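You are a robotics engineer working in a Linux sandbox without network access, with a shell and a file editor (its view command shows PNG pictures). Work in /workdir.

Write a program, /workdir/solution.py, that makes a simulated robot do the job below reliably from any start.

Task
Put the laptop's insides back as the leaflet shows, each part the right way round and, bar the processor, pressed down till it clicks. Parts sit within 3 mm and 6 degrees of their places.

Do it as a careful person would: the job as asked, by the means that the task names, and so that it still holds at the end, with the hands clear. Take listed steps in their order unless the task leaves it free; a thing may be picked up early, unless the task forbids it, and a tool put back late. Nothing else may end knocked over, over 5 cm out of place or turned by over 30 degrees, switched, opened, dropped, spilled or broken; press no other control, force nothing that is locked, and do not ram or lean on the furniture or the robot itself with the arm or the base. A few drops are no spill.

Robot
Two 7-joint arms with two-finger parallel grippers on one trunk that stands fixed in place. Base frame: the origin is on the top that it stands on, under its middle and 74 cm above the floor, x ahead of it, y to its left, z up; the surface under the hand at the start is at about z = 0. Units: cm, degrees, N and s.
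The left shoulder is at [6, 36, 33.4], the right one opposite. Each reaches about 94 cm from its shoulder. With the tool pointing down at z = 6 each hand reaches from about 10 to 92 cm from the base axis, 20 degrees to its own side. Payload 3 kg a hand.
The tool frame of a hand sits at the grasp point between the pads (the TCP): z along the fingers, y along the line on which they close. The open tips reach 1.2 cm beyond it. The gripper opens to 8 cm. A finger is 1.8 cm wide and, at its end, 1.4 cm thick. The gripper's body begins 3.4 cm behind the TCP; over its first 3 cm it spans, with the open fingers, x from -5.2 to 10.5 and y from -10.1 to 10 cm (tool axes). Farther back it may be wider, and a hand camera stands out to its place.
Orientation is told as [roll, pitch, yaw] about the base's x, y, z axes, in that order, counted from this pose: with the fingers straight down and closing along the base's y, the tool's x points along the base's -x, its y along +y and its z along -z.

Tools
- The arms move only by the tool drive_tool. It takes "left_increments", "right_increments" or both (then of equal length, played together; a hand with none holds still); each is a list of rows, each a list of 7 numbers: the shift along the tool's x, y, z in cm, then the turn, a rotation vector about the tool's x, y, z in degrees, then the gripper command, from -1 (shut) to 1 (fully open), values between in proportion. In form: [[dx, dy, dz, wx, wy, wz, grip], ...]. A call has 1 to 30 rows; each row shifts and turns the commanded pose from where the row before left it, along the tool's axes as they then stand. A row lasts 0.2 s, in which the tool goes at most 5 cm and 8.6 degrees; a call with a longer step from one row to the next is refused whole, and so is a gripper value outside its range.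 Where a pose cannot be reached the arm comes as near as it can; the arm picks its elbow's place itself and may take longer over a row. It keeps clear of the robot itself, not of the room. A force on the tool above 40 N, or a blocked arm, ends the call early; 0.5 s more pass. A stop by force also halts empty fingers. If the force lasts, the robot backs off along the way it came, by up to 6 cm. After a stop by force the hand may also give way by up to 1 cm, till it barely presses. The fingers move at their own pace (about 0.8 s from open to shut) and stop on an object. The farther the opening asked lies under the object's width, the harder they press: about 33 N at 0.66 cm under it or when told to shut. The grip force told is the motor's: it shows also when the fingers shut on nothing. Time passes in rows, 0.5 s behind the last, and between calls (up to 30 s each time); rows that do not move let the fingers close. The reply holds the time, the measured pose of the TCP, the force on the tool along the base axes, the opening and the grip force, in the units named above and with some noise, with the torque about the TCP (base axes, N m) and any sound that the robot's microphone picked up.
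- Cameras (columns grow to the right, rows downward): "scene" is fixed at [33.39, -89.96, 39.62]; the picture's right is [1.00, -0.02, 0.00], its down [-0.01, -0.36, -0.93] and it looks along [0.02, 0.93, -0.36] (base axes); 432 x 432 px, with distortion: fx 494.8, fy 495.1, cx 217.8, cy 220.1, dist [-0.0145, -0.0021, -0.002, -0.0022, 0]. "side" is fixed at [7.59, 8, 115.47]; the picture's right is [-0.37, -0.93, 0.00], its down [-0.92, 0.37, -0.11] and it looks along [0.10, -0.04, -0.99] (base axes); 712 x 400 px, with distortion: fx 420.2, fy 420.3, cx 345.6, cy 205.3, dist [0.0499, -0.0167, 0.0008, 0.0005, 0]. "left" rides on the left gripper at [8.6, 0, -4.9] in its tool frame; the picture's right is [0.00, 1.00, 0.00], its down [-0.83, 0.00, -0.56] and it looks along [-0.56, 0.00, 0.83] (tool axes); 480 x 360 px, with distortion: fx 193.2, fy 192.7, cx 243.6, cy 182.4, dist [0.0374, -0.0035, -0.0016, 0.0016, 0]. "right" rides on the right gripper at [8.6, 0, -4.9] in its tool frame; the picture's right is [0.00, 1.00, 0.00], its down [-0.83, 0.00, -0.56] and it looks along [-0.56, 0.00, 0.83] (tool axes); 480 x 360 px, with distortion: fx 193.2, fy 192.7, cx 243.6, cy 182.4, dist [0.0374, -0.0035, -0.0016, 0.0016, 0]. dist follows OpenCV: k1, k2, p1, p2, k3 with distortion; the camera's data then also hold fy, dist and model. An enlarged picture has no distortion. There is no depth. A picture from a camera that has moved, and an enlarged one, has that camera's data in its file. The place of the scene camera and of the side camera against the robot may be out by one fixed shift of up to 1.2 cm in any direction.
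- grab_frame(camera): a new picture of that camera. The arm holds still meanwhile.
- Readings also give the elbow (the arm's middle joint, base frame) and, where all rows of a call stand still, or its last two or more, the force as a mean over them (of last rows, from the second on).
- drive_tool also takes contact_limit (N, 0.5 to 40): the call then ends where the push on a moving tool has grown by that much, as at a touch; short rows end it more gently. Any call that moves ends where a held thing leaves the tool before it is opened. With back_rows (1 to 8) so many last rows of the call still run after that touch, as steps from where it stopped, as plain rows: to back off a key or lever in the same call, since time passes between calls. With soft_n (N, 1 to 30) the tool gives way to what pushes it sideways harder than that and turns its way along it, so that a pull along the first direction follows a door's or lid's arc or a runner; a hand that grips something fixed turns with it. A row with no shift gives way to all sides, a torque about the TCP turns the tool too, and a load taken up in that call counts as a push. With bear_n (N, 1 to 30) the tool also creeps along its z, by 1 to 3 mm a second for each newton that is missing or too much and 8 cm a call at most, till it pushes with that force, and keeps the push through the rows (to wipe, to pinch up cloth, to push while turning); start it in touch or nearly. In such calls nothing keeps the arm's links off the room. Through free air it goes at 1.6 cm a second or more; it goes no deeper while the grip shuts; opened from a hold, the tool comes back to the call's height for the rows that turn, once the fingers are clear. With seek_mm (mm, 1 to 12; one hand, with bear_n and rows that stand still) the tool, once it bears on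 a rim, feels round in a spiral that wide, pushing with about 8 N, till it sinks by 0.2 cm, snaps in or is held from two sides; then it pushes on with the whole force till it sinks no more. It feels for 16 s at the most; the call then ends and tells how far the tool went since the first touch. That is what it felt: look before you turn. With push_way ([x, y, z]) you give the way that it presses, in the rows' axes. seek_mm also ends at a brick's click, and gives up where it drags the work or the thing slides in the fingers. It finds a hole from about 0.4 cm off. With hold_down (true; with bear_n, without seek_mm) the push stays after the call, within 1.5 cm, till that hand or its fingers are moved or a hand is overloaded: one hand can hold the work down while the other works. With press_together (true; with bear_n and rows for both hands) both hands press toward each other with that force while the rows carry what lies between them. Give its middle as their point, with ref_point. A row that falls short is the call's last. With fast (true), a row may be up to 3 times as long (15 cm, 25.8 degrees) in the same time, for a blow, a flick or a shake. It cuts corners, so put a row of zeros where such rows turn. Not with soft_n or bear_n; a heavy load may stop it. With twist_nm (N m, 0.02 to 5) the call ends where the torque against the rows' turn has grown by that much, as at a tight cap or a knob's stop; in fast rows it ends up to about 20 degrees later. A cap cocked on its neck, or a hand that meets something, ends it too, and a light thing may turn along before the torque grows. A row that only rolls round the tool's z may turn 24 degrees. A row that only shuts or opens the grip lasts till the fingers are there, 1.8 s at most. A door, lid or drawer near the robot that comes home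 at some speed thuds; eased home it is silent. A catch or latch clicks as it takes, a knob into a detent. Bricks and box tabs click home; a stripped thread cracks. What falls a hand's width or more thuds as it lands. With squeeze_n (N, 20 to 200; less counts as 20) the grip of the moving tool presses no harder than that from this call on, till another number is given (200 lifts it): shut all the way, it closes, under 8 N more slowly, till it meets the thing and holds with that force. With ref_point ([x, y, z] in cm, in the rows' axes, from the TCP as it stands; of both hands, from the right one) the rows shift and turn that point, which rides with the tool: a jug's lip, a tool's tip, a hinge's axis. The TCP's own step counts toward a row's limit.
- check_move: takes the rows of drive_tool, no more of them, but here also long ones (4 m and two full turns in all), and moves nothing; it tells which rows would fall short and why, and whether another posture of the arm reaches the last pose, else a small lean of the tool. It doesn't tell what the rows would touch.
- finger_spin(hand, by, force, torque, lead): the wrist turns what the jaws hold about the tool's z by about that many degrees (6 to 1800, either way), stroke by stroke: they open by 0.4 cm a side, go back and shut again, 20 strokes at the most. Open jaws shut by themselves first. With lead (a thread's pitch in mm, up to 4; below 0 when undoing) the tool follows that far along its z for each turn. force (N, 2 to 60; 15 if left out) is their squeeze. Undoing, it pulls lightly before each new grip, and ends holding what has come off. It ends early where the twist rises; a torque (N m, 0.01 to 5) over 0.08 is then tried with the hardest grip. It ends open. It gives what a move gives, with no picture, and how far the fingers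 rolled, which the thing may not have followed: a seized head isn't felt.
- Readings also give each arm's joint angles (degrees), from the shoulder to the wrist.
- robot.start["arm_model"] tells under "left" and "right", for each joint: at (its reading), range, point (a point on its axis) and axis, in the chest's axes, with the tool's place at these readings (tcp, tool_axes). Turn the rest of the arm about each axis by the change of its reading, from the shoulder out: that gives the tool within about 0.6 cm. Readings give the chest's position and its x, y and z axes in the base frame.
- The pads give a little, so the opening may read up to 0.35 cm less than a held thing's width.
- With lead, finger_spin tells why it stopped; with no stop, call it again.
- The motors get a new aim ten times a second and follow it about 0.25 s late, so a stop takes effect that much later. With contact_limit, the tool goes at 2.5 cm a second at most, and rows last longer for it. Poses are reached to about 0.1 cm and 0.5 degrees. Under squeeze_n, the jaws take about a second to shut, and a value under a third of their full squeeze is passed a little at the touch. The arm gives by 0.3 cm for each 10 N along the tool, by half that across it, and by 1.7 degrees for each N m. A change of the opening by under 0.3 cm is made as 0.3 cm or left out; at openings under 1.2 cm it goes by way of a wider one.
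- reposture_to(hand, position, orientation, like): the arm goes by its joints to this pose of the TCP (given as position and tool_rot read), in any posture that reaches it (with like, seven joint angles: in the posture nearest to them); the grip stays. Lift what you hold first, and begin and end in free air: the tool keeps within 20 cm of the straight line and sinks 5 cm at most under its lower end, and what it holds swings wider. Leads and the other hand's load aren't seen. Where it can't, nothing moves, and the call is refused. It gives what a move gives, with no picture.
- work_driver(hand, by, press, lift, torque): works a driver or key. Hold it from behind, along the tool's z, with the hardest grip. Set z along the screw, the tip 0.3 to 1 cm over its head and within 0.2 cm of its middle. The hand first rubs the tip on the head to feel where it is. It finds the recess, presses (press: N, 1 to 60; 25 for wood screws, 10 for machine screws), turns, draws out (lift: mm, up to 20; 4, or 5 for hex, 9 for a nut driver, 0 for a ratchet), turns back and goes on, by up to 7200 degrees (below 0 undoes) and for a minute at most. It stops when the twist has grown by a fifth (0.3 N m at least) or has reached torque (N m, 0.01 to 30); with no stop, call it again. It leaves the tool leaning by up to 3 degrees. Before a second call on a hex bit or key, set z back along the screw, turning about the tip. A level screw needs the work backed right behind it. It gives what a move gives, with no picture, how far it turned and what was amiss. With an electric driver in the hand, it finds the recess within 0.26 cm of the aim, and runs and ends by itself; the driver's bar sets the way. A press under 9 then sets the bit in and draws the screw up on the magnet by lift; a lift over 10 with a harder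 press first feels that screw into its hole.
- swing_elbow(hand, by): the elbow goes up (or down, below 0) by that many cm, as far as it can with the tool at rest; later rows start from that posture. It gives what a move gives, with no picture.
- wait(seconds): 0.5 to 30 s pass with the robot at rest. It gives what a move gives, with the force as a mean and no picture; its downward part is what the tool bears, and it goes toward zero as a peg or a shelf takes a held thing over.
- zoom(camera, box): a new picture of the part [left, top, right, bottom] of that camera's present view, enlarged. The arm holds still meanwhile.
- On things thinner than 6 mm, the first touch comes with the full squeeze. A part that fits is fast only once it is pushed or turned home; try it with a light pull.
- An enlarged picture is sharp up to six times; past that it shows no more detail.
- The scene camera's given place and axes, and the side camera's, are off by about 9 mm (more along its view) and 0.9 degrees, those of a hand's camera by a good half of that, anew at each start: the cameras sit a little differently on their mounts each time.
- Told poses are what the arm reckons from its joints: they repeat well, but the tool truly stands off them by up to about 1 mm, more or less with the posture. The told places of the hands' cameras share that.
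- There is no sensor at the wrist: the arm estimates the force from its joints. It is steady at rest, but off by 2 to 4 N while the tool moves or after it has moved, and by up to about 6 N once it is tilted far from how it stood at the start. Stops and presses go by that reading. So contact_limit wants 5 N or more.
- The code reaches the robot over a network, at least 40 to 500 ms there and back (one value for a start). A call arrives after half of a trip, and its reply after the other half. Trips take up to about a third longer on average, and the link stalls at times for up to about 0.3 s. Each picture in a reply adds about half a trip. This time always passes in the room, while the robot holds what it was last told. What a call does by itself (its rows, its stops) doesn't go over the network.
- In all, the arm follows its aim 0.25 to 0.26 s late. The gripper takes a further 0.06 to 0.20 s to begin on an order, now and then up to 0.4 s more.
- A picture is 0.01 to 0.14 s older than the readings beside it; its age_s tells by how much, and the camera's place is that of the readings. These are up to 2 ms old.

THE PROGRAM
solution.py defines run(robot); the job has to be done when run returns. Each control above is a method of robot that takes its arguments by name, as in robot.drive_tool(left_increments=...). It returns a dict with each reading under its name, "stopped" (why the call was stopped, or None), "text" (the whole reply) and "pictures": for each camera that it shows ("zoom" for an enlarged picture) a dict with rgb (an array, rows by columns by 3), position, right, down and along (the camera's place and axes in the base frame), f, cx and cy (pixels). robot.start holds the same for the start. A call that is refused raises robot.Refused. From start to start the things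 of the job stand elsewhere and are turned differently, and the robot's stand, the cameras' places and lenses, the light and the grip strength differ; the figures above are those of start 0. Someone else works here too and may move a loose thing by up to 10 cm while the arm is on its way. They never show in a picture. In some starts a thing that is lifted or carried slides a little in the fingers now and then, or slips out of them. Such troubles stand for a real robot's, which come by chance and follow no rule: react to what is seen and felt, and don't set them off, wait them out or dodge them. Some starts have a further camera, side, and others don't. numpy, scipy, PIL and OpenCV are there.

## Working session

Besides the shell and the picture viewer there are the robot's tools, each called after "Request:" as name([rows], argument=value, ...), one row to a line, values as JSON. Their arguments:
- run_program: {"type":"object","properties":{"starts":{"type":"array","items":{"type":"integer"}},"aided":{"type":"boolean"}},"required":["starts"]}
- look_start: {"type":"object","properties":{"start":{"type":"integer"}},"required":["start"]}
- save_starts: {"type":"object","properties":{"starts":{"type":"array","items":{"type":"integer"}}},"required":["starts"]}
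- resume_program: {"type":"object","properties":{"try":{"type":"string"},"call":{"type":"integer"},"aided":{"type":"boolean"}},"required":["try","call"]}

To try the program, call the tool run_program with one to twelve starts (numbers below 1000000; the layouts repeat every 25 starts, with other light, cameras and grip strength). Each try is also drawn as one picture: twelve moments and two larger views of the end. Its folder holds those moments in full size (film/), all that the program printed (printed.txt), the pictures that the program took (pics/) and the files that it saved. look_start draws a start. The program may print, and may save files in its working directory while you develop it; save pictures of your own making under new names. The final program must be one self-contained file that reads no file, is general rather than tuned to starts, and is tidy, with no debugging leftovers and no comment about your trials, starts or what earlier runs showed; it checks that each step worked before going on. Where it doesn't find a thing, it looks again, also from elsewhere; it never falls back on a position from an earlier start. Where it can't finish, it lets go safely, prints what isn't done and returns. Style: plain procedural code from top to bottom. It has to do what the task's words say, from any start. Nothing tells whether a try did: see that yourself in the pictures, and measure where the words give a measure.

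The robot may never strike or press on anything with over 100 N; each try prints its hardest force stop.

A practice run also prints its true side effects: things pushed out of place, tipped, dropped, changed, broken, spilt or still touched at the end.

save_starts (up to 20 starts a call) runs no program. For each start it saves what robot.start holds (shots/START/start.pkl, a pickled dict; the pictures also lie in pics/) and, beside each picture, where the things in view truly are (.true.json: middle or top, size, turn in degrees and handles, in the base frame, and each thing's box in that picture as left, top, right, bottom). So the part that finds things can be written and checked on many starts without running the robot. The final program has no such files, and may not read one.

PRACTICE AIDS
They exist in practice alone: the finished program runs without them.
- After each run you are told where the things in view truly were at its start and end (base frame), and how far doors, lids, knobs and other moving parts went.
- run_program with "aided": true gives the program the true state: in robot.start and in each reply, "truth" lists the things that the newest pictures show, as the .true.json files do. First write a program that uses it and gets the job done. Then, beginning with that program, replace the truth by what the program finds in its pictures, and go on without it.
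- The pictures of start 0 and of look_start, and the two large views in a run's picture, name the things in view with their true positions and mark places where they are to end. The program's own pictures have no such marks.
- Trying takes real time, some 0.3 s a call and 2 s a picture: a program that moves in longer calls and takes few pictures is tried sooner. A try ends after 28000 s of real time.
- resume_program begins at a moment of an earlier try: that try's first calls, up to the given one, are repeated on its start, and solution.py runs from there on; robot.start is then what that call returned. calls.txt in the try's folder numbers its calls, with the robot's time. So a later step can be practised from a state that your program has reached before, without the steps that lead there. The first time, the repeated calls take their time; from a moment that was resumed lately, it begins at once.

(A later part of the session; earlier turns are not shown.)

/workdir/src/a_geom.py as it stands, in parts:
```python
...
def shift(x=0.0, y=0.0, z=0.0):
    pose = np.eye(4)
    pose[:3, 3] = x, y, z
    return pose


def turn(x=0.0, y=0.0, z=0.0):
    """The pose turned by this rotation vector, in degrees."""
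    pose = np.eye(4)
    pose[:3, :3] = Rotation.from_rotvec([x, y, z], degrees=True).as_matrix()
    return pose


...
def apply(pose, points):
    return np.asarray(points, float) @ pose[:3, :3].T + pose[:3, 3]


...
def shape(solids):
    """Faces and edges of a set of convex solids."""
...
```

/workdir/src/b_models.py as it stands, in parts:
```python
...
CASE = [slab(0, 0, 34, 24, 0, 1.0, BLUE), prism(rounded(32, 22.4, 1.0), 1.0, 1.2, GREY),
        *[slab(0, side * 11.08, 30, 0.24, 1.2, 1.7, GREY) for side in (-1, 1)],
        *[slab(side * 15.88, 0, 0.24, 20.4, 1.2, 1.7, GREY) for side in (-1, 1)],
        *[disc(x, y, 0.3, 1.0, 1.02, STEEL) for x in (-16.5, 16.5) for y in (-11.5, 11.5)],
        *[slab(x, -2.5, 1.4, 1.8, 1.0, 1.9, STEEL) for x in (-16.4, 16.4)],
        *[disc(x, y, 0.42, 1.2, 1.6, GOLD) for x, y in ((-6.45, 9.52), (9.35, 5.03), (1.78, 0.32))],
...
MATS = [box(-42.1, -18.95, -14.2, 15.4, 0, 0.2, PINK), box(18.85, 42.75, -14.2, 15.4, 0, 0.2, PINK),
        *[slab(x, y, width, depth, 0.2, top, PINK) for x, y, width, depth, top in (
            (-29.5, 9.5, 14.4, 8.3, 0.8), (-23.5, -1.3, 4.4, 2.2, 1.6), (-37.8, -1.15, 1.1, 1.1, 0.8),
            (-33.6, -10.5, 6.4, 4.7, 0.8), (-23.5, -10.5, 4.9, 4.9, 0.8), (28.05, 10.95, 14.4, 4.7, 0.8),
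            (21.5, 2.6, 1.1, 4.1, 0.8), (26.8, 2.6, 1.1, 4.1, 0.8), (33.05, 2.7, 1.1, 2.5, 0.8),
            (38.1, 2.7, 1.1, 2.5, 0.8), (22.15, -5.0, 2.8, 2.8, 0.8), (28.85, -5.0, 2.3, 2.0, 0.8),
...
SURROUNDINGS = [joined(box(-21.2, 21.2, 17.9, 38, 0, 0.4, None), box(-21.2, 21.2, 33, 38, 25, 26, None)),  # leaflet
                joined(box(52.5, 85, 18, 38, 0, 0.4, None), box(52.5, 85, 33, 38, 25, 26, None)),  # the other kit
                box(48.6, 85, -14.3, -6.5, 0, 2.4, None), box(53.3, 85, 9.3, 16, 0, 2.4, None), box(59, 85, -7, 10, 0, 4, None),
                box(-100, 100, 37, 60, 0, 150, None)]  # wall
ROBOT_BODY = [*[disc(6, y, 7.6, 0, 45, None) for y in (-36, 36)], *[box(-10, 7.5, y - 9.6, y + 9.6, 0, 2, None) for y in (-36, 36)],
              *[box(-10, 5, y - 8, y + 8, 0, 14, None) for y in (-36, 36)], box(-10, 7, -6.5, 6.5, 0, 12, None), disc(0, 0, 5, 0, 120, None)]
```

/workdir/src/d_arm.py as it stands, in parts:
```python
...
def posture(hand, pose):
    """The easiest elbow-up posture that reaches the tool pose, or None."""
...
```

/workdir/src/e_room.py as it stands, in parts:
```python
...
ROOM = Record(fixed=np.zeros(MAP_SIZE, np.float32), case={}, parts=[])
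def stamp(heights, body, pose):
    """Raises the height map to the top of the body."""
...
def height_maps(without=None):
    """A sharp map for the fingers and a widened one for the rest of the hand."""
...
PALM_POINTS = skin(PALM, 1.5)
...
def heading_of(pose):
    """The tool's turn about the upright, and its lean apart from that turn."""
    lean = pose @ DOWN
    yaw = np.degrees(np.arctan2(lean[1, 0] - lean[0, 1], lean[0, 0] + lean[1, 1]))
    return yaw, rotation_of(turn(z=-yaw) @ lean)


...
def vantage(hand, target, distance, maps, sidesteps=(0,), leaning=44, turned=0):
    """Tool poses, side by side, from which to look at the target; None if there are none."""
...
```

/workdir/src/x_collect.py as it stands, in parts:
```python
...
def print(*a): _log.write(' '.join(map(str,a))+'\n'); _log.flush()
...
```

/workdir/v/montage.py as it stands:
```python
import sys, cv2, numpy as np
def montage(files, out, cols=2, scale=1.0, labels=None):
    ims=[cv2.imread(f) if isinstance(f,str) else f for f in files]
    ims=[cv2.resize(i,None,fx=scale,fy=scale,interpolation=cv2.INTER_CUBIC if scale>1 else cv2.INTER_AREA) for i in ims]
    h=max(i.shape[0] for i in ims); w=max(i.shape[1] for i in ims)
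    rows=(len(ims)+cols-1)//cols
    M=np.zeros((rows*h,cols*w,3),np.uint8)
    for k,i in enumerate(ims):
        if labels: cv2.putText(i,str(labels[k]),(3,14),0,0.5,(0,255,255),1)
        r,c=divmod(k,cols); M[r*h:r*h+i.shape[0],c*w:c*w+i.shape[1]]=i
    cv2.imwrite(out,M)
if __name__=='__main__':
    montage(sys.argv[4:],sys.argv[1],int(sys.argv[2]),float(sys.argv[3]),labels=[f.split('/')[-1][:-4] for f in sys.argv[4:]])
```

Request:
run_program(starts=[1,2,3,5,10,12,14,21,22,23], aided=true)

```text
start 1: the program ran to its end; ended at 197 s after 222 calls; force stops 0; side effects: none; picture: runs/024_start1/film.png
truly, at the start (base frame, cm): processor middle [37.9, -2.5, 1.1], turned 0.0 degrees; main board middle [33.4, 46.8, 1.0], turned -178.0 degrees; cooling fan middle [19.5, 30.6, 0.7], turned -35.0 degrees; hard drive middle [34.5, 31.7, 0.6], turned -69.0 degrees; flat battery middle [53.6, -29.0, 1.0], turned 21.0 degrees; speaker middle [38.9, -22.5, 1.4], turned -90.0 degrees; speaker middle [40.9, -29.3, 0.8], turned -90.0 degrees; lid hinge middle [23.0, -17.3, 1.2], turned 7.0 degrees; lid hinge middle [19.5, -44.6, 0.6], turned -171.0 degrees; power jack middle [46.7, 17.4, 0.9], turned 85.0 degrees; port board middle [31.4, -36.5, 1.3], turned -90.0 degrees; memory stick middle [24.6, -25.0, 1.0], turned -90.0 degrees; memory stick middle [24.6, -36.0, 1.0], turned -88.0 degrees; radio card middle [37.7, -33.6, 1.0], turned -104.0 degrees; coin cell middle [35.4, -40.5, 0.4], turned -88.0 degrees; heat sink middle [15.0, 7.4, 0.9], turned -133.0 degrees
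truly, at the end (base frame, cm): processor middle [37.9, -2.5, 1.1], turned 0.0 degrees; main board middle [33.4, 46.8, 1.0], turned -178.0 degrees; cooling fan middle [19.5, 30.6, 0.7], turned -35.0 degrees; hard drive middle [34.5, 31.7, 0.6], turned -69.0 degrees; flat battery middle [53.6, -29.0, 1.0], turned 21.0 degrees; speaker middle [38.9, -22.5, 1.4], turned -90.0 degrees; speaker middle [40.9, -29.3, 0.8], turned -90.0 degrees; lid hinge middle [23.0, -17.3, 1.2], turned 7.0 degrees; lid hinge middle [19.5, -44.6, 0.6], turned -171.0 degrees; power jack middle [46.7, 17.4, 0.9], turned 85.0 degrees; port board middle [31.4, -36.5, 1.3], turned -90.0 degrees; memory stick middle [24.6, -25.0, 1.0], turned -90.0 degrees; memory stick middle [24.6, -36.0, 1.0], turned -88.0 degrees; radio card middle [37.7, -33.6, 1.0], turned -104.0 degrees; coin cell middle [35.4, -40.5, 0.4], turned -88.0 degrees; heat sink middle [15.0, 7.4, 0.9], turned -133.0 degrees

start 2: the program crashed; ended at 204 s after 164 calls; force stops 0; side effects: none; picture: runs/024_start2/film.png
truly, at the start (base frame, cm): processor middle [42.4, -31.4, 1.0], turned 97.0 degrees; main board middle [46.9, 18.1, 1.7], turned 108.0 degrees; cooling fan middle [17.5, -25.0, 0.6], turned -175.0 degrees; hard drive middle [12.7, -6.2, 0.4], turned -62.0 degrees; flat battery middle [50.2, -40.8, 1.2], turned 92.0 degrees; speaker middle [38.9, -37.5, 1.4], turned -90.0 degrees; speaker middle [40.7, -46.5, 0.8], turned -100.0 degrees; lid hinge middle [14.8, -57.2, 0.6], turned -54.0 degrees; lid hinge middle [25.3, -56.8, 0.8], turned -152.0 degrees; power jack middle [19.4, -0.9, 0.6], turned -92.0 degrees; port board middle [40.3, -54.6, 1.3], turned -105.0 degrees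; memory stick middle [24.6, -40.0, 1.0], turned -90.0 degrees; memory stick middle [24.6, -50.2, 1.0], turned -90.0 degrees; radio card middle [31.5, -43.6, 0.9], turned -95.0 degrees; coin cell middle [33.1, -55.2, 0.4], turned -83.0 degrees; heat sink middle [19.0, 28.7, 0.9], turned 11.0 degrees
truly, at the end (base frame, cm): processor middle [42.4, -31.4, 1.0], turned 97.0 degrees; main board middle [46.9, 18.1, 1.7], turned 108.0 degrees; cooling fan middle [17.5, -25.0, 0.6], turned -175.0 degrees; hard drive middle [12.7, -6.2, 0.4], turned -62.0 degrees; flat battery middle [50.2, -40.8, 1.2], turned 92.0 degrees; speaker middle [38.9, -37.5, 1.4], turned -90.0 degrees; speaker middle [40.7, -46.5, 0.8], turned -100.0 degrees; lid hinge middle [14.8, -57.2, 0.6], turned -54.0 degrees; lid hinge middle [25.3, -56.8, 0.8], turned -152.0 degrees; power jack middle [19.4, -0.9, 0.6], turned -92.0 degrees; port board middle [40.3, -54.6, 1.3], turned -105.0 degrees; memory stick middle [24.6, -40.0, 1.0], turned -90.0 degrees; memory stick middle [24.6, -50.2, 1.0], turned -90.0 degrees; radio card middle [31.5, -43.6, 0.9], turned -95.0 degrees; coin cell middle [33.1, -55.2, 0.4], turned -83.0 degrees; heat sink middle [19.0, 28.7, 0.9], turned 11.0 degrees
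Traceback (most recent call last):
  File "solution.py", line 656, in reposture
    call("reposture_to", hand=hand, position=list(pose[:3, 3]), orientation=list(angles), like=list(joints))
    ~~~~^^^^^^^^^^^^^^^^^^^^^^^^^^^^^^^^^^^^^^^^^^^^^^^^^^^^^^^^^^^^^^^^^^^^^^^^^^^^^^^^^^^^^^^^^^^^^^^^^^^^
  File "solution.py", line 438, in call
    reply = getattr(ROBOT.api, control)(**arguments)
Refused: it found no way there; nothing moved

During handling of the above exception, another exception occurred:

Traceback (most recent call last):
  File "solution.py", line 806, in run
    try: collect(robot,out)
         ~~~~~~~^^^^^^^^^^^
  File "solution.py", line 827, in collect
    travel(h,g,maps)
    ~~~~~~^^^^^^^^^^
  File "solution.py", line 675, in travel
    reposture(hand, above, (posture(hand, above) or stance).joints)
    ~~~~~~~~~^^^^^^^^^^^^^^^^^^^^^^^^^^^^^^^^^^^^^^^^^^^^^^^^^^^^^^
  File "solution.py", line 658, in reposture
    raise Trouble(f"the {hand} arm cannot take up its posture: {refusal}")
<run_path>.Trouble: the left arm cannot take up its posture: it found no way there; nothing moved

start 3: the program crashed; ended at 167 s after 164 calls; force stops 0; side effects: none; picture: runs/024_start3/film.png
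truly, at the start (base frame, cm): processor middle [41.5, -10.5, 1.1], turned 5.0 degrees; main board middle [50.6, 16.9, 1.7], turned 14.0 degrees; cooling fan middle [16.9, -20.4, 0.6], turned 120.0 degrees; hard drive middle [20.4, -6.9, 0.9], turned -59.0 degrees; flat battery middle [51.0, -51.1, 1.0], turned -88.0 degrees; speaker middle [38.9, -37.5, 1.4], turned -90.0 degrees; speaker middle [39.7, -42.6, 1.4], turned -86.0 degrees; lid hinge middle [43.8, -49.8, 1.2], turned 166.0 degrees; lid hinge middle [17.6, -50.1, 0.6], turned -137.0 degrees; power jack middle [17.1, 16.2, 0.6], turned -128.0 degrees; port board middle [30.6, -51.5, 1.3], turned -89.0 degrees; memory stick middle [24.6, -40.0, 1.0], turned -90.0 degrees; memory stick middle [24.6, -50.2, 1.0], turned -90.0 degrees; radio card middle [38.1, -49.0, 1.0], turned -106.0 degrees; coin cell middle [31.6, -56.2, 0.9], turned -84.0 degrees; heat sink middle [16.2, 5.9, 0.9], turned -54.0 degrees
truly, at the end (base frame, cm): processor middle [41.5, -10.5, 1.1], turned 5.0 degrees; main board middle [50.6, 16.9, 1.7], turned 14.0 degrees; cooling fan middle [16.9, -20.4, 0.6], turned 120.0 degrees; hard drive middle [20.4, -6.9, 0.9], turned -59.0 degrees; flat battery middle [51.0, -51.1, 1.0], turned -88.0 degrees; speaker middle [38.9, -37.5, 1.4], turned -90.0 degrees; speaker middle [39.7, -42.6, 1.4], turned -86.0 degrees; lid hinge middle [43.8, -49.8, 1.2], turned 166.0 degrees; lid hinge middle [17.6, -50.1, 0.6], turned -137.0 degrees; power jack middle [17.1, 16.2, 0.6], turned -128.0 degrees; port board middle [30.6, -51.5, 1.3], turned -89.0 degrees; memory stick middle [24.6, -40.0, 1.0], turned -90.0 degrees; memory stick middle [24.6, -50.2, 1.0], turned -90.0 degrees; radio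 card middle [38.1, -49.0, 1.0], turned -106.0 degrees; coin cell middle [31.6, -56.2, 0.9], turned -84.0 degrees; heat sink middle [16.2, 5.9, 0.9], turned -54.0 degrees
Traceback (most recent call last):
  File "solution.py", line 656, in reposture
    call("reposture_to", hand=hand, position=list(pose[:3, 3]), orientation=list(angles), like=list(joints))
    ~~~~^^^^^^^^^^^^^^^^^^^^^^^^^^^^^^^^^^^^^^^^^^^^^^^^^^^^^^^^^^^^^^^^^^^^^^^^^^^^^^^^^^^^^^^^^^^^^^^^^^^^
  File "solution.py", line 438, in call
    reply = getattr(ROBOT.api, control)(**arguments)
Refused: it found no way there; nothing moved

During handling of the above exception, another exception occurred:

Traceback (most recent call last):
  File "solution.py", line 806, in run
    try: collect(robot,out)
         ~~~~~~~^^^^^^^^^^^
  File "solution.py", line 827, in collect
    travel(h,g,maps)
    ~~~~~~^^^^^^^^^^
  File "solution.py", line 675, in travel
    reposture(hand, above, (posture(hand, above) or stance).joints)
    ~~~~~~~~~^^^^^^^^^^^^^^^^^^^^^^^^^^^^^^^^^^^^^^^^^^^^^^^^^^^^^^
  File "solution.py", line 658, in reposture
    raise Trouble(f"the {hand} arm cannot take up its posture: {refusal}")
<run_path>.Trouble: the left arm cannot take up its posture: it found no way there; nothing moved

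start 5: the program ran to its end; ended at 215 s after 220 calls; force stops 0; side effects: none; picture: runs/024_start5/film.png
truly, at the start (base frame, cm): processor middle [34.4, -19.4, 1.1], turned 171.0 degrees; main board middle [45.9, 23.5, 1.7], turned -90.0 degrees; cooling fan middle [38.2, 36.9, 0.7], turned 86.0 degrees; hard drive middle [27.9, 36.4, 0.6], turned 63.0 degrees; flat battery middle [53.6, -40.1, 0.9], turned 98.0 degrees; speaker middle [40.5, -29.2, 0.8], turned -91.0 degrees; speaker middle [38.9, -32.7, 1.4], turned -90.0 degrees; lid hinge middle [35.0, -51.6, 0.6], turned -10.0 degrees; lid hinge middle [7.7, -23.7, 0.6], turned 24.0 degrees; power jack middle [54.8, 22.2, 0.6], turned -36.0 degrees; port board middle [37.9, -39.1, 1.3], turned -106.0 degrees; memory stick middle [24.6, -30.0, 1.0], turned -90.0 degrees; memory stick middle [24.6, -40.2, 1.0], turned -90.0 degrees; radio card middle [31.3, -35.1, 1.0], turned -98.0 degrees; coin cell middle [41.4, -47.2, 0.4], turned -83.0 degrees; heat sink middle [20.0, 5.2, 1.4], turned -73.0 degrees
truly, at the end (base frame, cm): processor middle [34.4, -19.4, 1.1], turned 171.0 degrees; main board middle [45.9, 23.5, 1.7], turned -90.0 degrees; cooling fan middle [38.2, 36.9, 0.7], turned 86.0 degrees; hard drive middle [27.9, 36.4, 0.6], turned 63.0 degrees; flat battery middle [53.6, -40.1, 0.9], turned 98.0 degrees; speaker middle [40.5, -29.2, 0.8], turned -91.0 degrees; speaker middle [38.9, -32.7, 1.4], turned -90.0 degrees; lid hinge middle [35.0, -51.6, 0.6], turned -10.0 degrees; lid hinge middle [7.7, -23.7, 0.6], turned 24.0 degrees; power jack middle [54.8, 22.2, 0.6], turned -36.0 degrees; port board middle [37.9, -39.1, 1.3], turned -106.0 degrees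; memory stick middle [24.6, -30.0, 1.0], turned -90.0 degrees; memory stick middle [24.6, -40.2, 1.0], turned -90.0 degrees; radio card middle [31.3, -35.1, 1.0], turned -98.0 degrees; coin cell middle [41.4, -47.2, 0.4], turned -83.0 degrees; heat sink middle [20.0, 5.2, 1.4], turned -73.0 degrees

start 10: the program ran to its end; ended at 228 s after 223 calls; force stops 0; side effects: none; picture: runs/024_start10/film.png
truly, at the start (base frame, cm): processor middle [18.0, -5.1, 0.2], turned 148.0 degrees; main board middle [47.8, 42.8, 1.5], turned 11.0 degrees; cooling fan middle [15.6, 19.6, 0.6], turned 45.0 degrees; hard drive middle [30.8, 35.1, 1.0], turned 103.0 degrees; flat battery middle [52.6, -29.2, 1.0], turned -74.0 degrees; speaker middle [39.3, -19.1, 1.1], turned -84.0 degrees; speaker middle [40.4, -22.7, 1.4], turned -91.0 degrees; lid hinge middle [3.0, -12.5, 0.6], turned 122.0 degrees; lid hinge middle [28.8, -14.7, 1.2], turned 81.0 degrees; power jack middle [31.3, 22.4, 0.9], turned 82.0 degrees; port board middle [31.4, -31.5, 1.3], turned -90.0 degrees; memory stick middle [24.6, -20.0, 1.0], turned -90.0 degrees; memory stick middle [24.6, -30.2, 1.0], turned -90.0 degrees; radio card middle [31.5, -23.9, 1.0], turned -92.0 degrees; coin cell middle [39.6, -36.0, 0.4], turned -105.0 degrees; heat sink middle [18.0, 6.7, 1.2], turned 8.0 degrees
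truly, at the end (base frame, cm): processor middle [18.0, -5.1, 0.2], turned 148.0 degrees; main board middle [47.8, 42.8, 1.5], turned 11.0 degrees; cooling fan middle [15.6, 19.6, 0.6], turned 45.0 degrees; hard drive middle [30.8, 35.1, 1.0], turned 103.0 degrees; flat battery middle [52.6, -29.2, 1.0], turned -74.0 degrees; speaker middle [39.3, -19.1, 1.1], turned -84.0 degrees; speaker middle [40.4, -22.7, 1.4], turned -91.0 degrees; lid hinge middle [3.0, -12.5, 0.6], turned 122.0 degrees; lid hinge middle [28.8, -14.7, 1.2], turned 81.0 degrees; power jack middle [31.3, 22.4, 0.9], turned 82.0 degrees; port board middle [31.4, -31.5, 1.3], turned -90.0 degrees; memory stick middle [24.6, -20.0, 1.0], turned -90.0 degrees; memory stick middle [24.6, -30.2, 1.0], turned -90.0 degrees; radio card middle [31.5, -23.9, 1.0], turned -92.0 degrees; coin cell middle [39.6, -36.0, 0.4], turned -105.0 degrees; heat sink middle [18.0, 6.7, 1.2], turned 8.0 degrees

start 12: the program ran to its end; ended at 249 s after 225 calls; force stops 0; side effects: none; picture: runs/024_start12/film.png
truly, at the start (base frame, cm): processor middle [29.9, -13.5, 1.1], turned 58.0 degrees; main board middle [46.7, 28.3, 2.2], turned 96.0 degrees; cooling fan middle [26.4, 39.9, 1.4], turned -158.0 degrees; hard drive middle [40.1, 54.5, 0.4], turned -30.0 degrees; flat battery middle [53.8, -21.8, 1.0], turned -174.0 degrees; speaker middle [38.9, -17.5, 1.4], turned -90.0 degrees; speaker middle [39.2, -22.8, 1.4], turned -90.0 degrees; lid hinge middle [15.2, -11.6, 0.6], turned -23.0 degrees; lid hinge middle [16.2, -5.4, 0.6], turned 21.0 degrees; power jack middle [35.7, 39.3, 0.8], turned -109.0 degrees; port board middle [38.1, -29.5, 1.3], turned -112.0 degrees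; memory stick middle [24.6, -20.0, 1.0], turned -90.0 degrees; memory stick middle [24.6, -28.6, 1.0], turned -88.0 degrees; radio card middle [31.4, -25.0, 1.0], turned -90.0 degrees; coin cell middle [25.5, -36.8, 0.4], turned -90.0 degrees; heat sink middle [18.1, 12.5, 1.2], turned -38.0 degrees
truly, at the end (base frame, cm): processor middle [29.9, -13.5, 1.1], turned 58.0 degrees; main board middle [46.7, 28.3, 2.2], turned 96.0 degrees; cooling fan middle [26.4, 39.9, 1.4], turned -158.0 degrees; hard drive middle [40.1, 54.5, 0.4], turned -30.0 degrees; flat battery middle [53.8, -21.8, 1.0], turned -174.0 degrees; speaker middle [38.9, -17.5, 1.4], turned -90.0 degrees; speaker middle [39.2, -22.8, 1.4], turned -90.0 degrees; lid hinge middle [15.2, -11.6, 0.6], turned -23.0 degrees; lid hinge middle [16.2, -5.4, 0.6], turned 21.0 degrees; power jack middle [35.7, 39.3, 0.8], turned -109.0 degrees; port board middle [38.1, -29.5, 1.3], turned -112.0 degrees; memory stick middle [24.6, -20.0, 1.0], turned -90.0 degrees; memory stick middle [24.6, -28.6, 1.0], turned -88.0 degrees; radio card middle [31.4, -25.0, 1.0], turned -90.0 degrees; coin cell middle [25.5, -36.8, 0.4], turned -90.0 degrees; heat sink middle [18.1, 12.5, 1.2], turned -38.0 degrees

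start 14: the program ran to its end; ended at 199 s after 218 calls; force stops 0; side effects: none; picture: runs/024_start14/film.png
truly, at the start (base frame, cm): processor middle [37.3, -55.6, 0.7], turned -10.0 degrees; main board middle [48.4, 19.7, 1.7], turned -83.0 degrees; cooling fan middle [17.1, 15.8, 0.6], turned 156.0 degrees; hard drive middle [10.2, 2.9, 0.4], turned 108.0 degrees; flat battery middle [51.4, -46.4, 1.1], turned -144.0 degrees; speaker middle [38.9, -37.5, 1.4], turned -90.0 degrees; speaker middle [37.9, -41.1, 1.0], turned -84.0 degrees; lid hinge middle [36.2, -64.0, 0.6], turned 36.0 degrees; lid hinge middle [29.2, -37.1, 1.1], turned 83.0 degrees; power jack middle [51.4, -4.8, 0.6], turned -56.0 degrees; port board middle [31.4, -51.5, 1.3], turned -90.0 degrees; memory stick middle [24.6, -40.0, 1.0], turned -90.0 degrees; memory stick middle [24.6, -50.2, 1.0], turned -90.0 degrees; radio card middle [39.1, -49.2, 1.0], turned -66.0 degrees; coin cell middle [26.3, -57.4, 0.4], turned -83.0 degrees; heat sink middle [32.8, 15.0, 1.3], turned 62.0 degrees
truly, at the end (base frame, cm): processor middle [37.3, -55.6, 0.7], turned -10.0 degrees; main board middle [48.4, 19.7, 1.7], turned -83.0 degrees; cooling fan middle [17.1, 15.8, 0.6], turned 156.0 degrees; hard drive middle [10.2, 2.9, 0.4], turned 108.0 degrees; flat battery middle [51.4, -46.4, 1.1], turned -144.0 degrees; speaker middle [38.9, -37.5, 1.4], turned -90.0 degrees; speaker middle [37.9, -41.1, 1.0], turned -84.0 degrees; lid hinge middle [36.2, -64.0, 0.6], turned 36.0 degrees; lid hinge middle [29.2, -37.1, 1.1], turned 83.0 degrees; power jack middle [51.4, -4.8, 0.6], turned -56.0 degrees; port board middle [31.4, -51.5, 1.3], turned -90.0 degrees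; memory stick middle [24.6, -40.0, 1.0], turned -90.0 degrees; memory stick middle [24.6, -50.2, 1.0], turned -90.0 degrees; radio card middle [39.1, -49.2, 1.0], turned -66.0 degrees; coin cell middle [26.3, -57.4, 0.4], turned -83.0 degrees; heat sink middle [32.8, 15.0, 1.3], turned 62.0 degrees

start 21: the program ran to its end; ended at 192 s after 221 calls; force stops 0; side effects: none; picture: runs/024_start21/film.png
truly, at the start (base frame, cm): processor middle [5.8, -16.3, 0.2], turned 94.0 degrees; main board middle [51.5, 27.8, 1.6], turned -118.0 degrees; cooling fan middle [34.8, 31.5, 1.3], turned -13.0 degrees; hard drive middle [19.3, 18.6, 0.8], turned -173.0 degrees; flat battery middle [40.1, -51.0, 0.6], turned 149.0 degrees; speaker middle [37.0, -27.5, 1.4], turned -88.0 degrees; speaker middle [38.6, -37.3, 1.1], turned -74.0 degrees; lid hinge middle [51.4, -24.9, 0.8], turned -20.0 degrees; lid hinge middle [51.0, -10.6, 0.6], turned 83.0 degrees; power jack middle [29.0, 26.8, 1.2], turned 117.0 degrees; port board middle [31.4, -41.5, 1.3], turned -90.0 degrees; memory stick middle [24.6, -30.0, 1.0], turned -90.0 degrees; memory stick middle [24.6, -40.2, 1.0], turned -90.0 degrees; radio card middle [31.6, -34.9, 1.0], turned -75.0 degrees; coin cell middle [26.7, -47.7, 0.4], turned -93.0 degrees; heat sink middle [21.7, -9.5, 1.5], turned 48.0 degrees
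truly, at the end (base frame, cm): processor middle [5.8, -16.3, 0.2], turned 94.0 degrees; main board middle [51.5, 27.8, 1.6], turned -118.0 degrees; cooling fan middle [34.8, 31.5, 1.3], turned -13.0 degrees; hard drive middle [19.3, 18.6, 0.8], turned -173.0 degrees; flat battery middle [40.1, -51.0, 0.6], turned 149.0 degrees; speaker middle [37.0, -27.5, 1.4], turned -88.0 degrees; speaker middle [38.6, -37.3, 1.1], turned -74.0 degrees; lid hinge middle [51.4, -24.9, 0.8], turned -20.0 degrees; lid hinge middle [51.0, -10.6, 0.6], turned 83.0 degrees; power jack middle [29.0, 26.8, 1.2], turned 117.0 degrees; port board middle [31.4, -41.5, 1.3], turned -90.0 degrees; memory stick middle [24.6, -30.0, 1.0], turned -90.0 degrees; memory stick middle [24.6, -40.2, 1.0], turned -90.0 degrees; radio card middle [31.6, -34.9, 1.0], turned -75.0 degrees; coin cell middle [26.7, -47.7, 0.4], turned -93.0 degrees; heat sink middle [21.7, -9.5, 1.5], turned 48.0 degrees

start 22: the program ran to its end; ended at 276 s after 210 calls; force stops 0; side effects: none; picture: runs/024_start22/film.png
truly, at the start (base frame, cm): processor middle [19.5, -11.6, 0.2], turned 2.0 degrees; main board middle [51.6, 20.1, 1.6], turned -128.0 degrees; cooling fan middle [9.7, -8.9, 0.6], turned 63.0 degrees; hard drive middle [29.3, 19.1, 1.1], turned 30.0 degrees; flat battery middle [52.8, -54.3, 0.6], turned -149.0 degrees; speaker middle [39.3, -37.5, 1.4], turned -92.0 degrees; speaker middle [40.5, -44.3, 0.8], turned -90.0 degrees; lid hinge middle [55.7, -41.1, 0.6], turned 119.0 degrees; lid hinge middle [28.6, -40.8, 0.8], turned 111.0 degrees; power jack middle [51.8, -7.3, 0.6], turned 161.0 degrees; port board middle [31.8, -51.5, 1.3], turned -86.0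 degrees; memory stick middle [24.6, -40.0, 1.0], turned -90.0 degrees; memory stick middle [24.6, -50.2, 1.0], turned -90.0 degrees; radio card middle [31.4, -45.0, 1.0], turned -90.0 degrees; coin cell middle [27.6, -56.5, 0.4], turned -111.0 degrees; heat sink middle [13.0, 18.9, 0.9], turned 138.0 degrees
truly, at the end (base frame, cm): processor middle [19.5, -11.6, 0.2], turned 2.0 degrees; main board middle [51.6, 20.1, 1.6], turned -128.0 degrees; cooling fan middle [9.7, -8.9, 0.6], turned 63.0 degrees; hard drive middle [29.3, 19.1, 1.1], turned 30.0 degrees; flat battery middle [52.8, -54.3, 0.6], turned -149.0 degrees; speaker middle [39.3, -37.5, 1.4], turned -92.0 degrees; speaker middle [40.5, -44.3, 0.8], turned -90.0 degrees; lid hinge middle [55.7, -41.1, 0.6], turned 119.0 degrees; lid hinge middle [28.6, -40.8, 0.8], turned 111.0 degrees; power jack middle [51.8, -7.3, 0.6], turned 161.0 degrees; port board middle [31.8, -51.5, 1.3], turned -86.0 degrees; memory stick middle [24.6, -40.0, 1.0], turned -90.0 degrees; memory stick middle [24.6, -50.2, 1.0], turned -90.0 degrees; radio card middle [31.4, -45.0, 1.0], turned -90.0 degrees; coin cell middle [27.6, -56.5, 0.4], turned -111.0 degrees; heat sink middle [13.0, 18.9, 0.9], turned 138.0 degrees

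start 23: the program ran to its end; ended at 194 s after 219 calls; force stops 0; side effects: none; picture: runs/024_start23/film.png
truly, at the start (base frame, cm): processor middle [50.0, -42.2, 0.9], turned -73.0 degrees; main board middle [53.3, 16.0, 1.5], turned -126.0 degrees; cooling fan middle [10.4, -9.9, 0.6], turned 26.0 degrees; hard drive middle [12.2, -22.3, 0.4], turned 79.0 degrees; flat battery middle [14.3, -60.1, 0.5], turned -1.0 degrees; speaker middle [38.9, -37.5, 1.4], turned -90.0 degrees; speaker middle [38.1, -41.2, 1.0], turned -90.0 degrees; lid hinge middle [50.8, -55.6, 0.8], turned 119.0 degrees; lid hinge middle [12.6, -47.9, 0.6], turned -52.0 degrees; power jack middle [51.8, -11.7, 0.6], turned 42.0 degrees; port board middle [33.3, -51.6, 1.3], turned -96.0 degrees; memory stick middle [24.6, -40.0, 1.0], turned -90.0 degrees; memory stick middle [24.6, -50.2, 1.0], turned -90.0 degrees; radio card middle [31.4, -45.0, 1.0], turned -90.0 degrees; coin cell middle [37.1, -57.5, 0.4], turned -81.0 degrees; heat sink middle [23.2, 33.7, 0.9], turned -42.0 degrees
truly, at the end (base frame, cm): processor middle [50.0, -42.2, 0.9], turned -73.0 degrees; main board middle [53.3, 16.0, 1.5], turned -126.0 degrees; cooling fan middle [10.4, -9.9, 0.6], turned 26.0 degrees; hard drive middle [12.2, -22.3, 0.4], turned 79.0 degrees; flat battery middle [14.3, -60.1, 0.5], turned -1.0 degrees; speaker middle [38.9, -37.5, 1.4], turned -90.0 degrees; speaker middle [38.1, -41.2, 1.0], turned -90.0 degrees; lid hinge middle [50.8, -55.6, 0.8], turned 119.0 degrees; lid hinge middle [12.6, -47.9, 0.6], turned -52.0 degrees; power jack middle [51.8, -11.7, 0.6], turned 42.0 degrees; port board middle [33.3, -51.6, 1.3], turned -96.0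 degrees; memory stick middle [24.6, -40.0, 1.0], turned -90.0 degrees; memory stick middle [24.6, -50.2, 1.0], turned -90.0 degrees; radio card middle [31.4, -45.0, 1.0], turned -90.0 degrees; coin cell middle [43.4, -55.4, 0.4], turned -81.0 degrees; heat sink middle [23.2, 33.7, 0.9], turned -42.0 degrees
```

```bash
cd /workdir; for d in runs/024*; do echo $d; tail -n +2 $d/log.txt | grep -v -e '^calib' -e '^survey' -e '^close r' | cut -c1-150 | tr '\n' ';'; echo; done
```

```text
runs/024_start1
[36.74 -1.42  0.45] [  0.36  -0.27 -90.11] 0.6275835318406582;the right hand did not get to [ 60. -41.  22.]: stopped in row 11 (right hand): the arm was blocked; the commanded pose is now the measured one;close left 196.4;
runs/024_start10
[36.41  4.19  0.12] [  0.53   0.03 -90.04] 0.5881585967216996;no vantage lid hinge [  3.  -12.5   0.6];close left 227.5;
runs/024_start12
[36.46  4.19  0.44] [  0.46   0.12 -90.19] 0.5502273343076259;close left 248.3;
runs/024_start14
[ 35.68 -15.83   0.71] [  0.05  -0.34 -90.13] 0.46712318405143394;skip right 170 30;the right hand did not get to [ 60. -41.  22.]: stopped in row 11 (right hand): the arm was blocked (hand on something outside); the commanded pose is;close left 199.2;
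runs/024_start2
[ 36.88 -16.1    0.25] [  0.23  -0.19 -89.97] 0.56689206507807;skip right 170 30;the right hand did not get to [ 60. -41.  22.]: stopped in row 11 (right hand): the arm was blocked (hand on something outside); the commanded pose is;skip left 0 44;
runs/024_start21
[35.98 -5.76  0.46] [  0.56   0.01 -90.36] 0.6158286538265441;the right hand did not get to [ 60. -41.  22.]: stopped in row 11 (right hand): the arm was blocked; the commanded pose is now the measured one;close left 192.2;
runs/024_start22
[ 36.71 -16.04   0.21] [  0.49  -0.21 -89.82] 0.5700236382966979;skip right 170 30;the right hand did not get to [ 60. -41.  22.]: stopped in row 12 (right hand): the arm was blocked; the commanded pose is now the measured one;skip left 0 44;close left 274.9;
runs/024_start23
[ 35.59 -16.08  -0.64] [  0.46   0.16 -89.88] 0.5598240015432809;skip right 170 30;close left 193.9;
runs/024_start3
[ 36.15 -16.2   -0.65] [  0.47  -0.03 -89.87] 0.5775754653648034;skip right 170 30;the right hand did not get to [ 60. -41.  22.]: stopped in row 11 (right hand): the arm was blocked (hand on something outside); the commanded pose is;skip left 0 44;
runs/024_start5
[35.6  -6.06 -0.5 ] [  0.04   0.04 -89.89] 0.6158002133882724;lid hinge the right arm cannot take up its posture: it found no way there; nothing moved;close left 213.9;
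```

```bash
cd /workdir; cat > /tmp/t.py <<'E'
exec(open('/workdir/v/dev.py').read())
for n in (1,21,14):
    D=pickle.load(open(f'runs/024_start{n}/data.pkl','rb'))
    F=shift(*D['case'][:2,3])@turn(z=-90)
    ROOM.fixed[:]=0
    stamp(ROOM.fixed,shape(ROBOT_BODY),np.eye(4)); stamp(ROOM.fixed,shape(CASE+MATS+SURROUNDINGS),F); maps=height_maps()
    for d in D['survey'][6:10]: print(d['tool'][:3,3],heading_of(d['tool']),posture('right',d['tool']).wrist)
    g=vantage('right',np.array([60,-38,1.]),30,maps)[0]; q=posture('right',g); print('goal',g[:3,3],heading_of(g),q.wrist,q.joints,apply(g,PALM_POINTS).max(0),F[:2,3])
E
python3 /tmp/t.py; grep -n "drive\|repos" runs/024_start1/calls.txt | sed -n 18,26p
```

```text
[ 46.43 -14.72  21.61] (np.float64(27.599999999999998), array([-0. , 43.9,  0. ])) [ 53.53 -11.01  42.63]
[ 53.63 -13.73  21.58] (np.float64(53.6), array([ 0., 44., -0.])) [56.21 -5.16 42.21]
[ 46.88 -38.2   21.45] (np.float64(-2.859495821397277), array([-0.08, 44.1 ,  0.  ])) [ 54.96 -38.57  42.44]
[ 29.72 -38.21  21.48] (np.float64(-5.640010868517762), array([-0.32, 43.6 ,  0.  ])) [ 37.6  -38.86  42.54]
goal [ 59.9  -40.78  21.5 ] (np.float64(-92.12109639666146), array([ 0., 44.,  0.])) [ 52.78 -50.83  40.32] [-31.93  15.65  15.58 120.18  42.58  65.14  50.  ] [ 70.04 -37.16  44.72] [36.74 -1.42]
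[ 46.42 -14.71  21.47] (np.float64(27.659800249193776), array([ 0.08, 43.8 ,  0.  ])) [ 53.5  -11.03  42.5 ]
[ 53.59 -13.82  21.46] (np.float64(53.48080531382261), array([-0.16, 44.  ,  0.  ])) [56.14 -5.22 42.09]
[ 46.81 -38.17  21.49] (np.float64(-3.0189915912241285), array([-0.16, 44.1 ,  0.  ])) [ 54.89 -38.54  42.48]
[ 29.78 -38.3   21.4 ] (np.float64(-5.679096328419304), array([-0.24, 43.9 ,  0.  ])) [ 37.76 -39.    42.42]
goal [ 59.9  -40.78  21.5 ] (np.float64(-92.12109639666146), array([ 0., 44.,  0.])) [ 52.78 -50.83  40.32] [-31.93  15.65  15.58 120.18  42.58  65.14  50.  ] [ 70.04 -37.16  44.72] [35.98 -5.76]
[ 46.57 -14.7   21.57] (np.float64(27.7803995529457), array([-0.16, 43.8 , -0.  ])) [ 53.6  -10.93  42.6 ]
[ 53.59 -13.79  21.57] (np.float64(53.44050417860272), array([-0.08, 44.1 ,  0.  ])) [56.19 -5.18 42.19]
[ 46.73 -38.15  21.5 ] (np.float64(-3.3595973688345433), array([-0.08, 44.  ,  0.  ])) [ 54.77 -38.59  42.5 ]
[ 29.71 -38.33  21.51] (np.float64(-4.940199750806223), array([ 0.08, 43.8 ,  0.  ])) [ 37.65 -39.05  42.54]
goal [ 59.9  -40.78  21.5 ] (np.float64(-92.12109639666146), array([ 0., 44.,  0.])) [ 52.78 -50.83  40.32] [-31.93  15.65  15.58 120.18  42.58  65.14  50.  ] [ 70.04 -37.16  44.72] [ 35.68 -15.83]
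57:57 44.3 s drive_tool
59:59 45.8 s drive_tool
61:61 48.7 s drive_tool
62:62 50.8 s drive_tool
63:63 53.2 s drive_tool
65:65 54.9 s drive_tool
67:67 56.2 s drive_tool
69:69 58.9 s drive_tool
71:71 61.3 s drive_tool
```

```bash
cd /workdir; ls; wc -l src/*.py v/*
```

```text
ex1.py
kin.py
lib0.py
log.txt
pics
runs
shots
solution.py
src
start0
v
    142 src/a_geom.py
     72 src/b_models.py
    201 src/c_fit.py
    121 src/d_arm.py
    178 src/e_room.py
     71 src/f_find.py
     62 src/x_collect.py
     21 src/x_test.py
      9 v/build
     46 v/dev.py
      2 v/last
    755 v/m1.png
  18107 v/m2.png
     13 v/montage.py
     25 v/ortho.py
      8 v/pk.py
  19833 total
```

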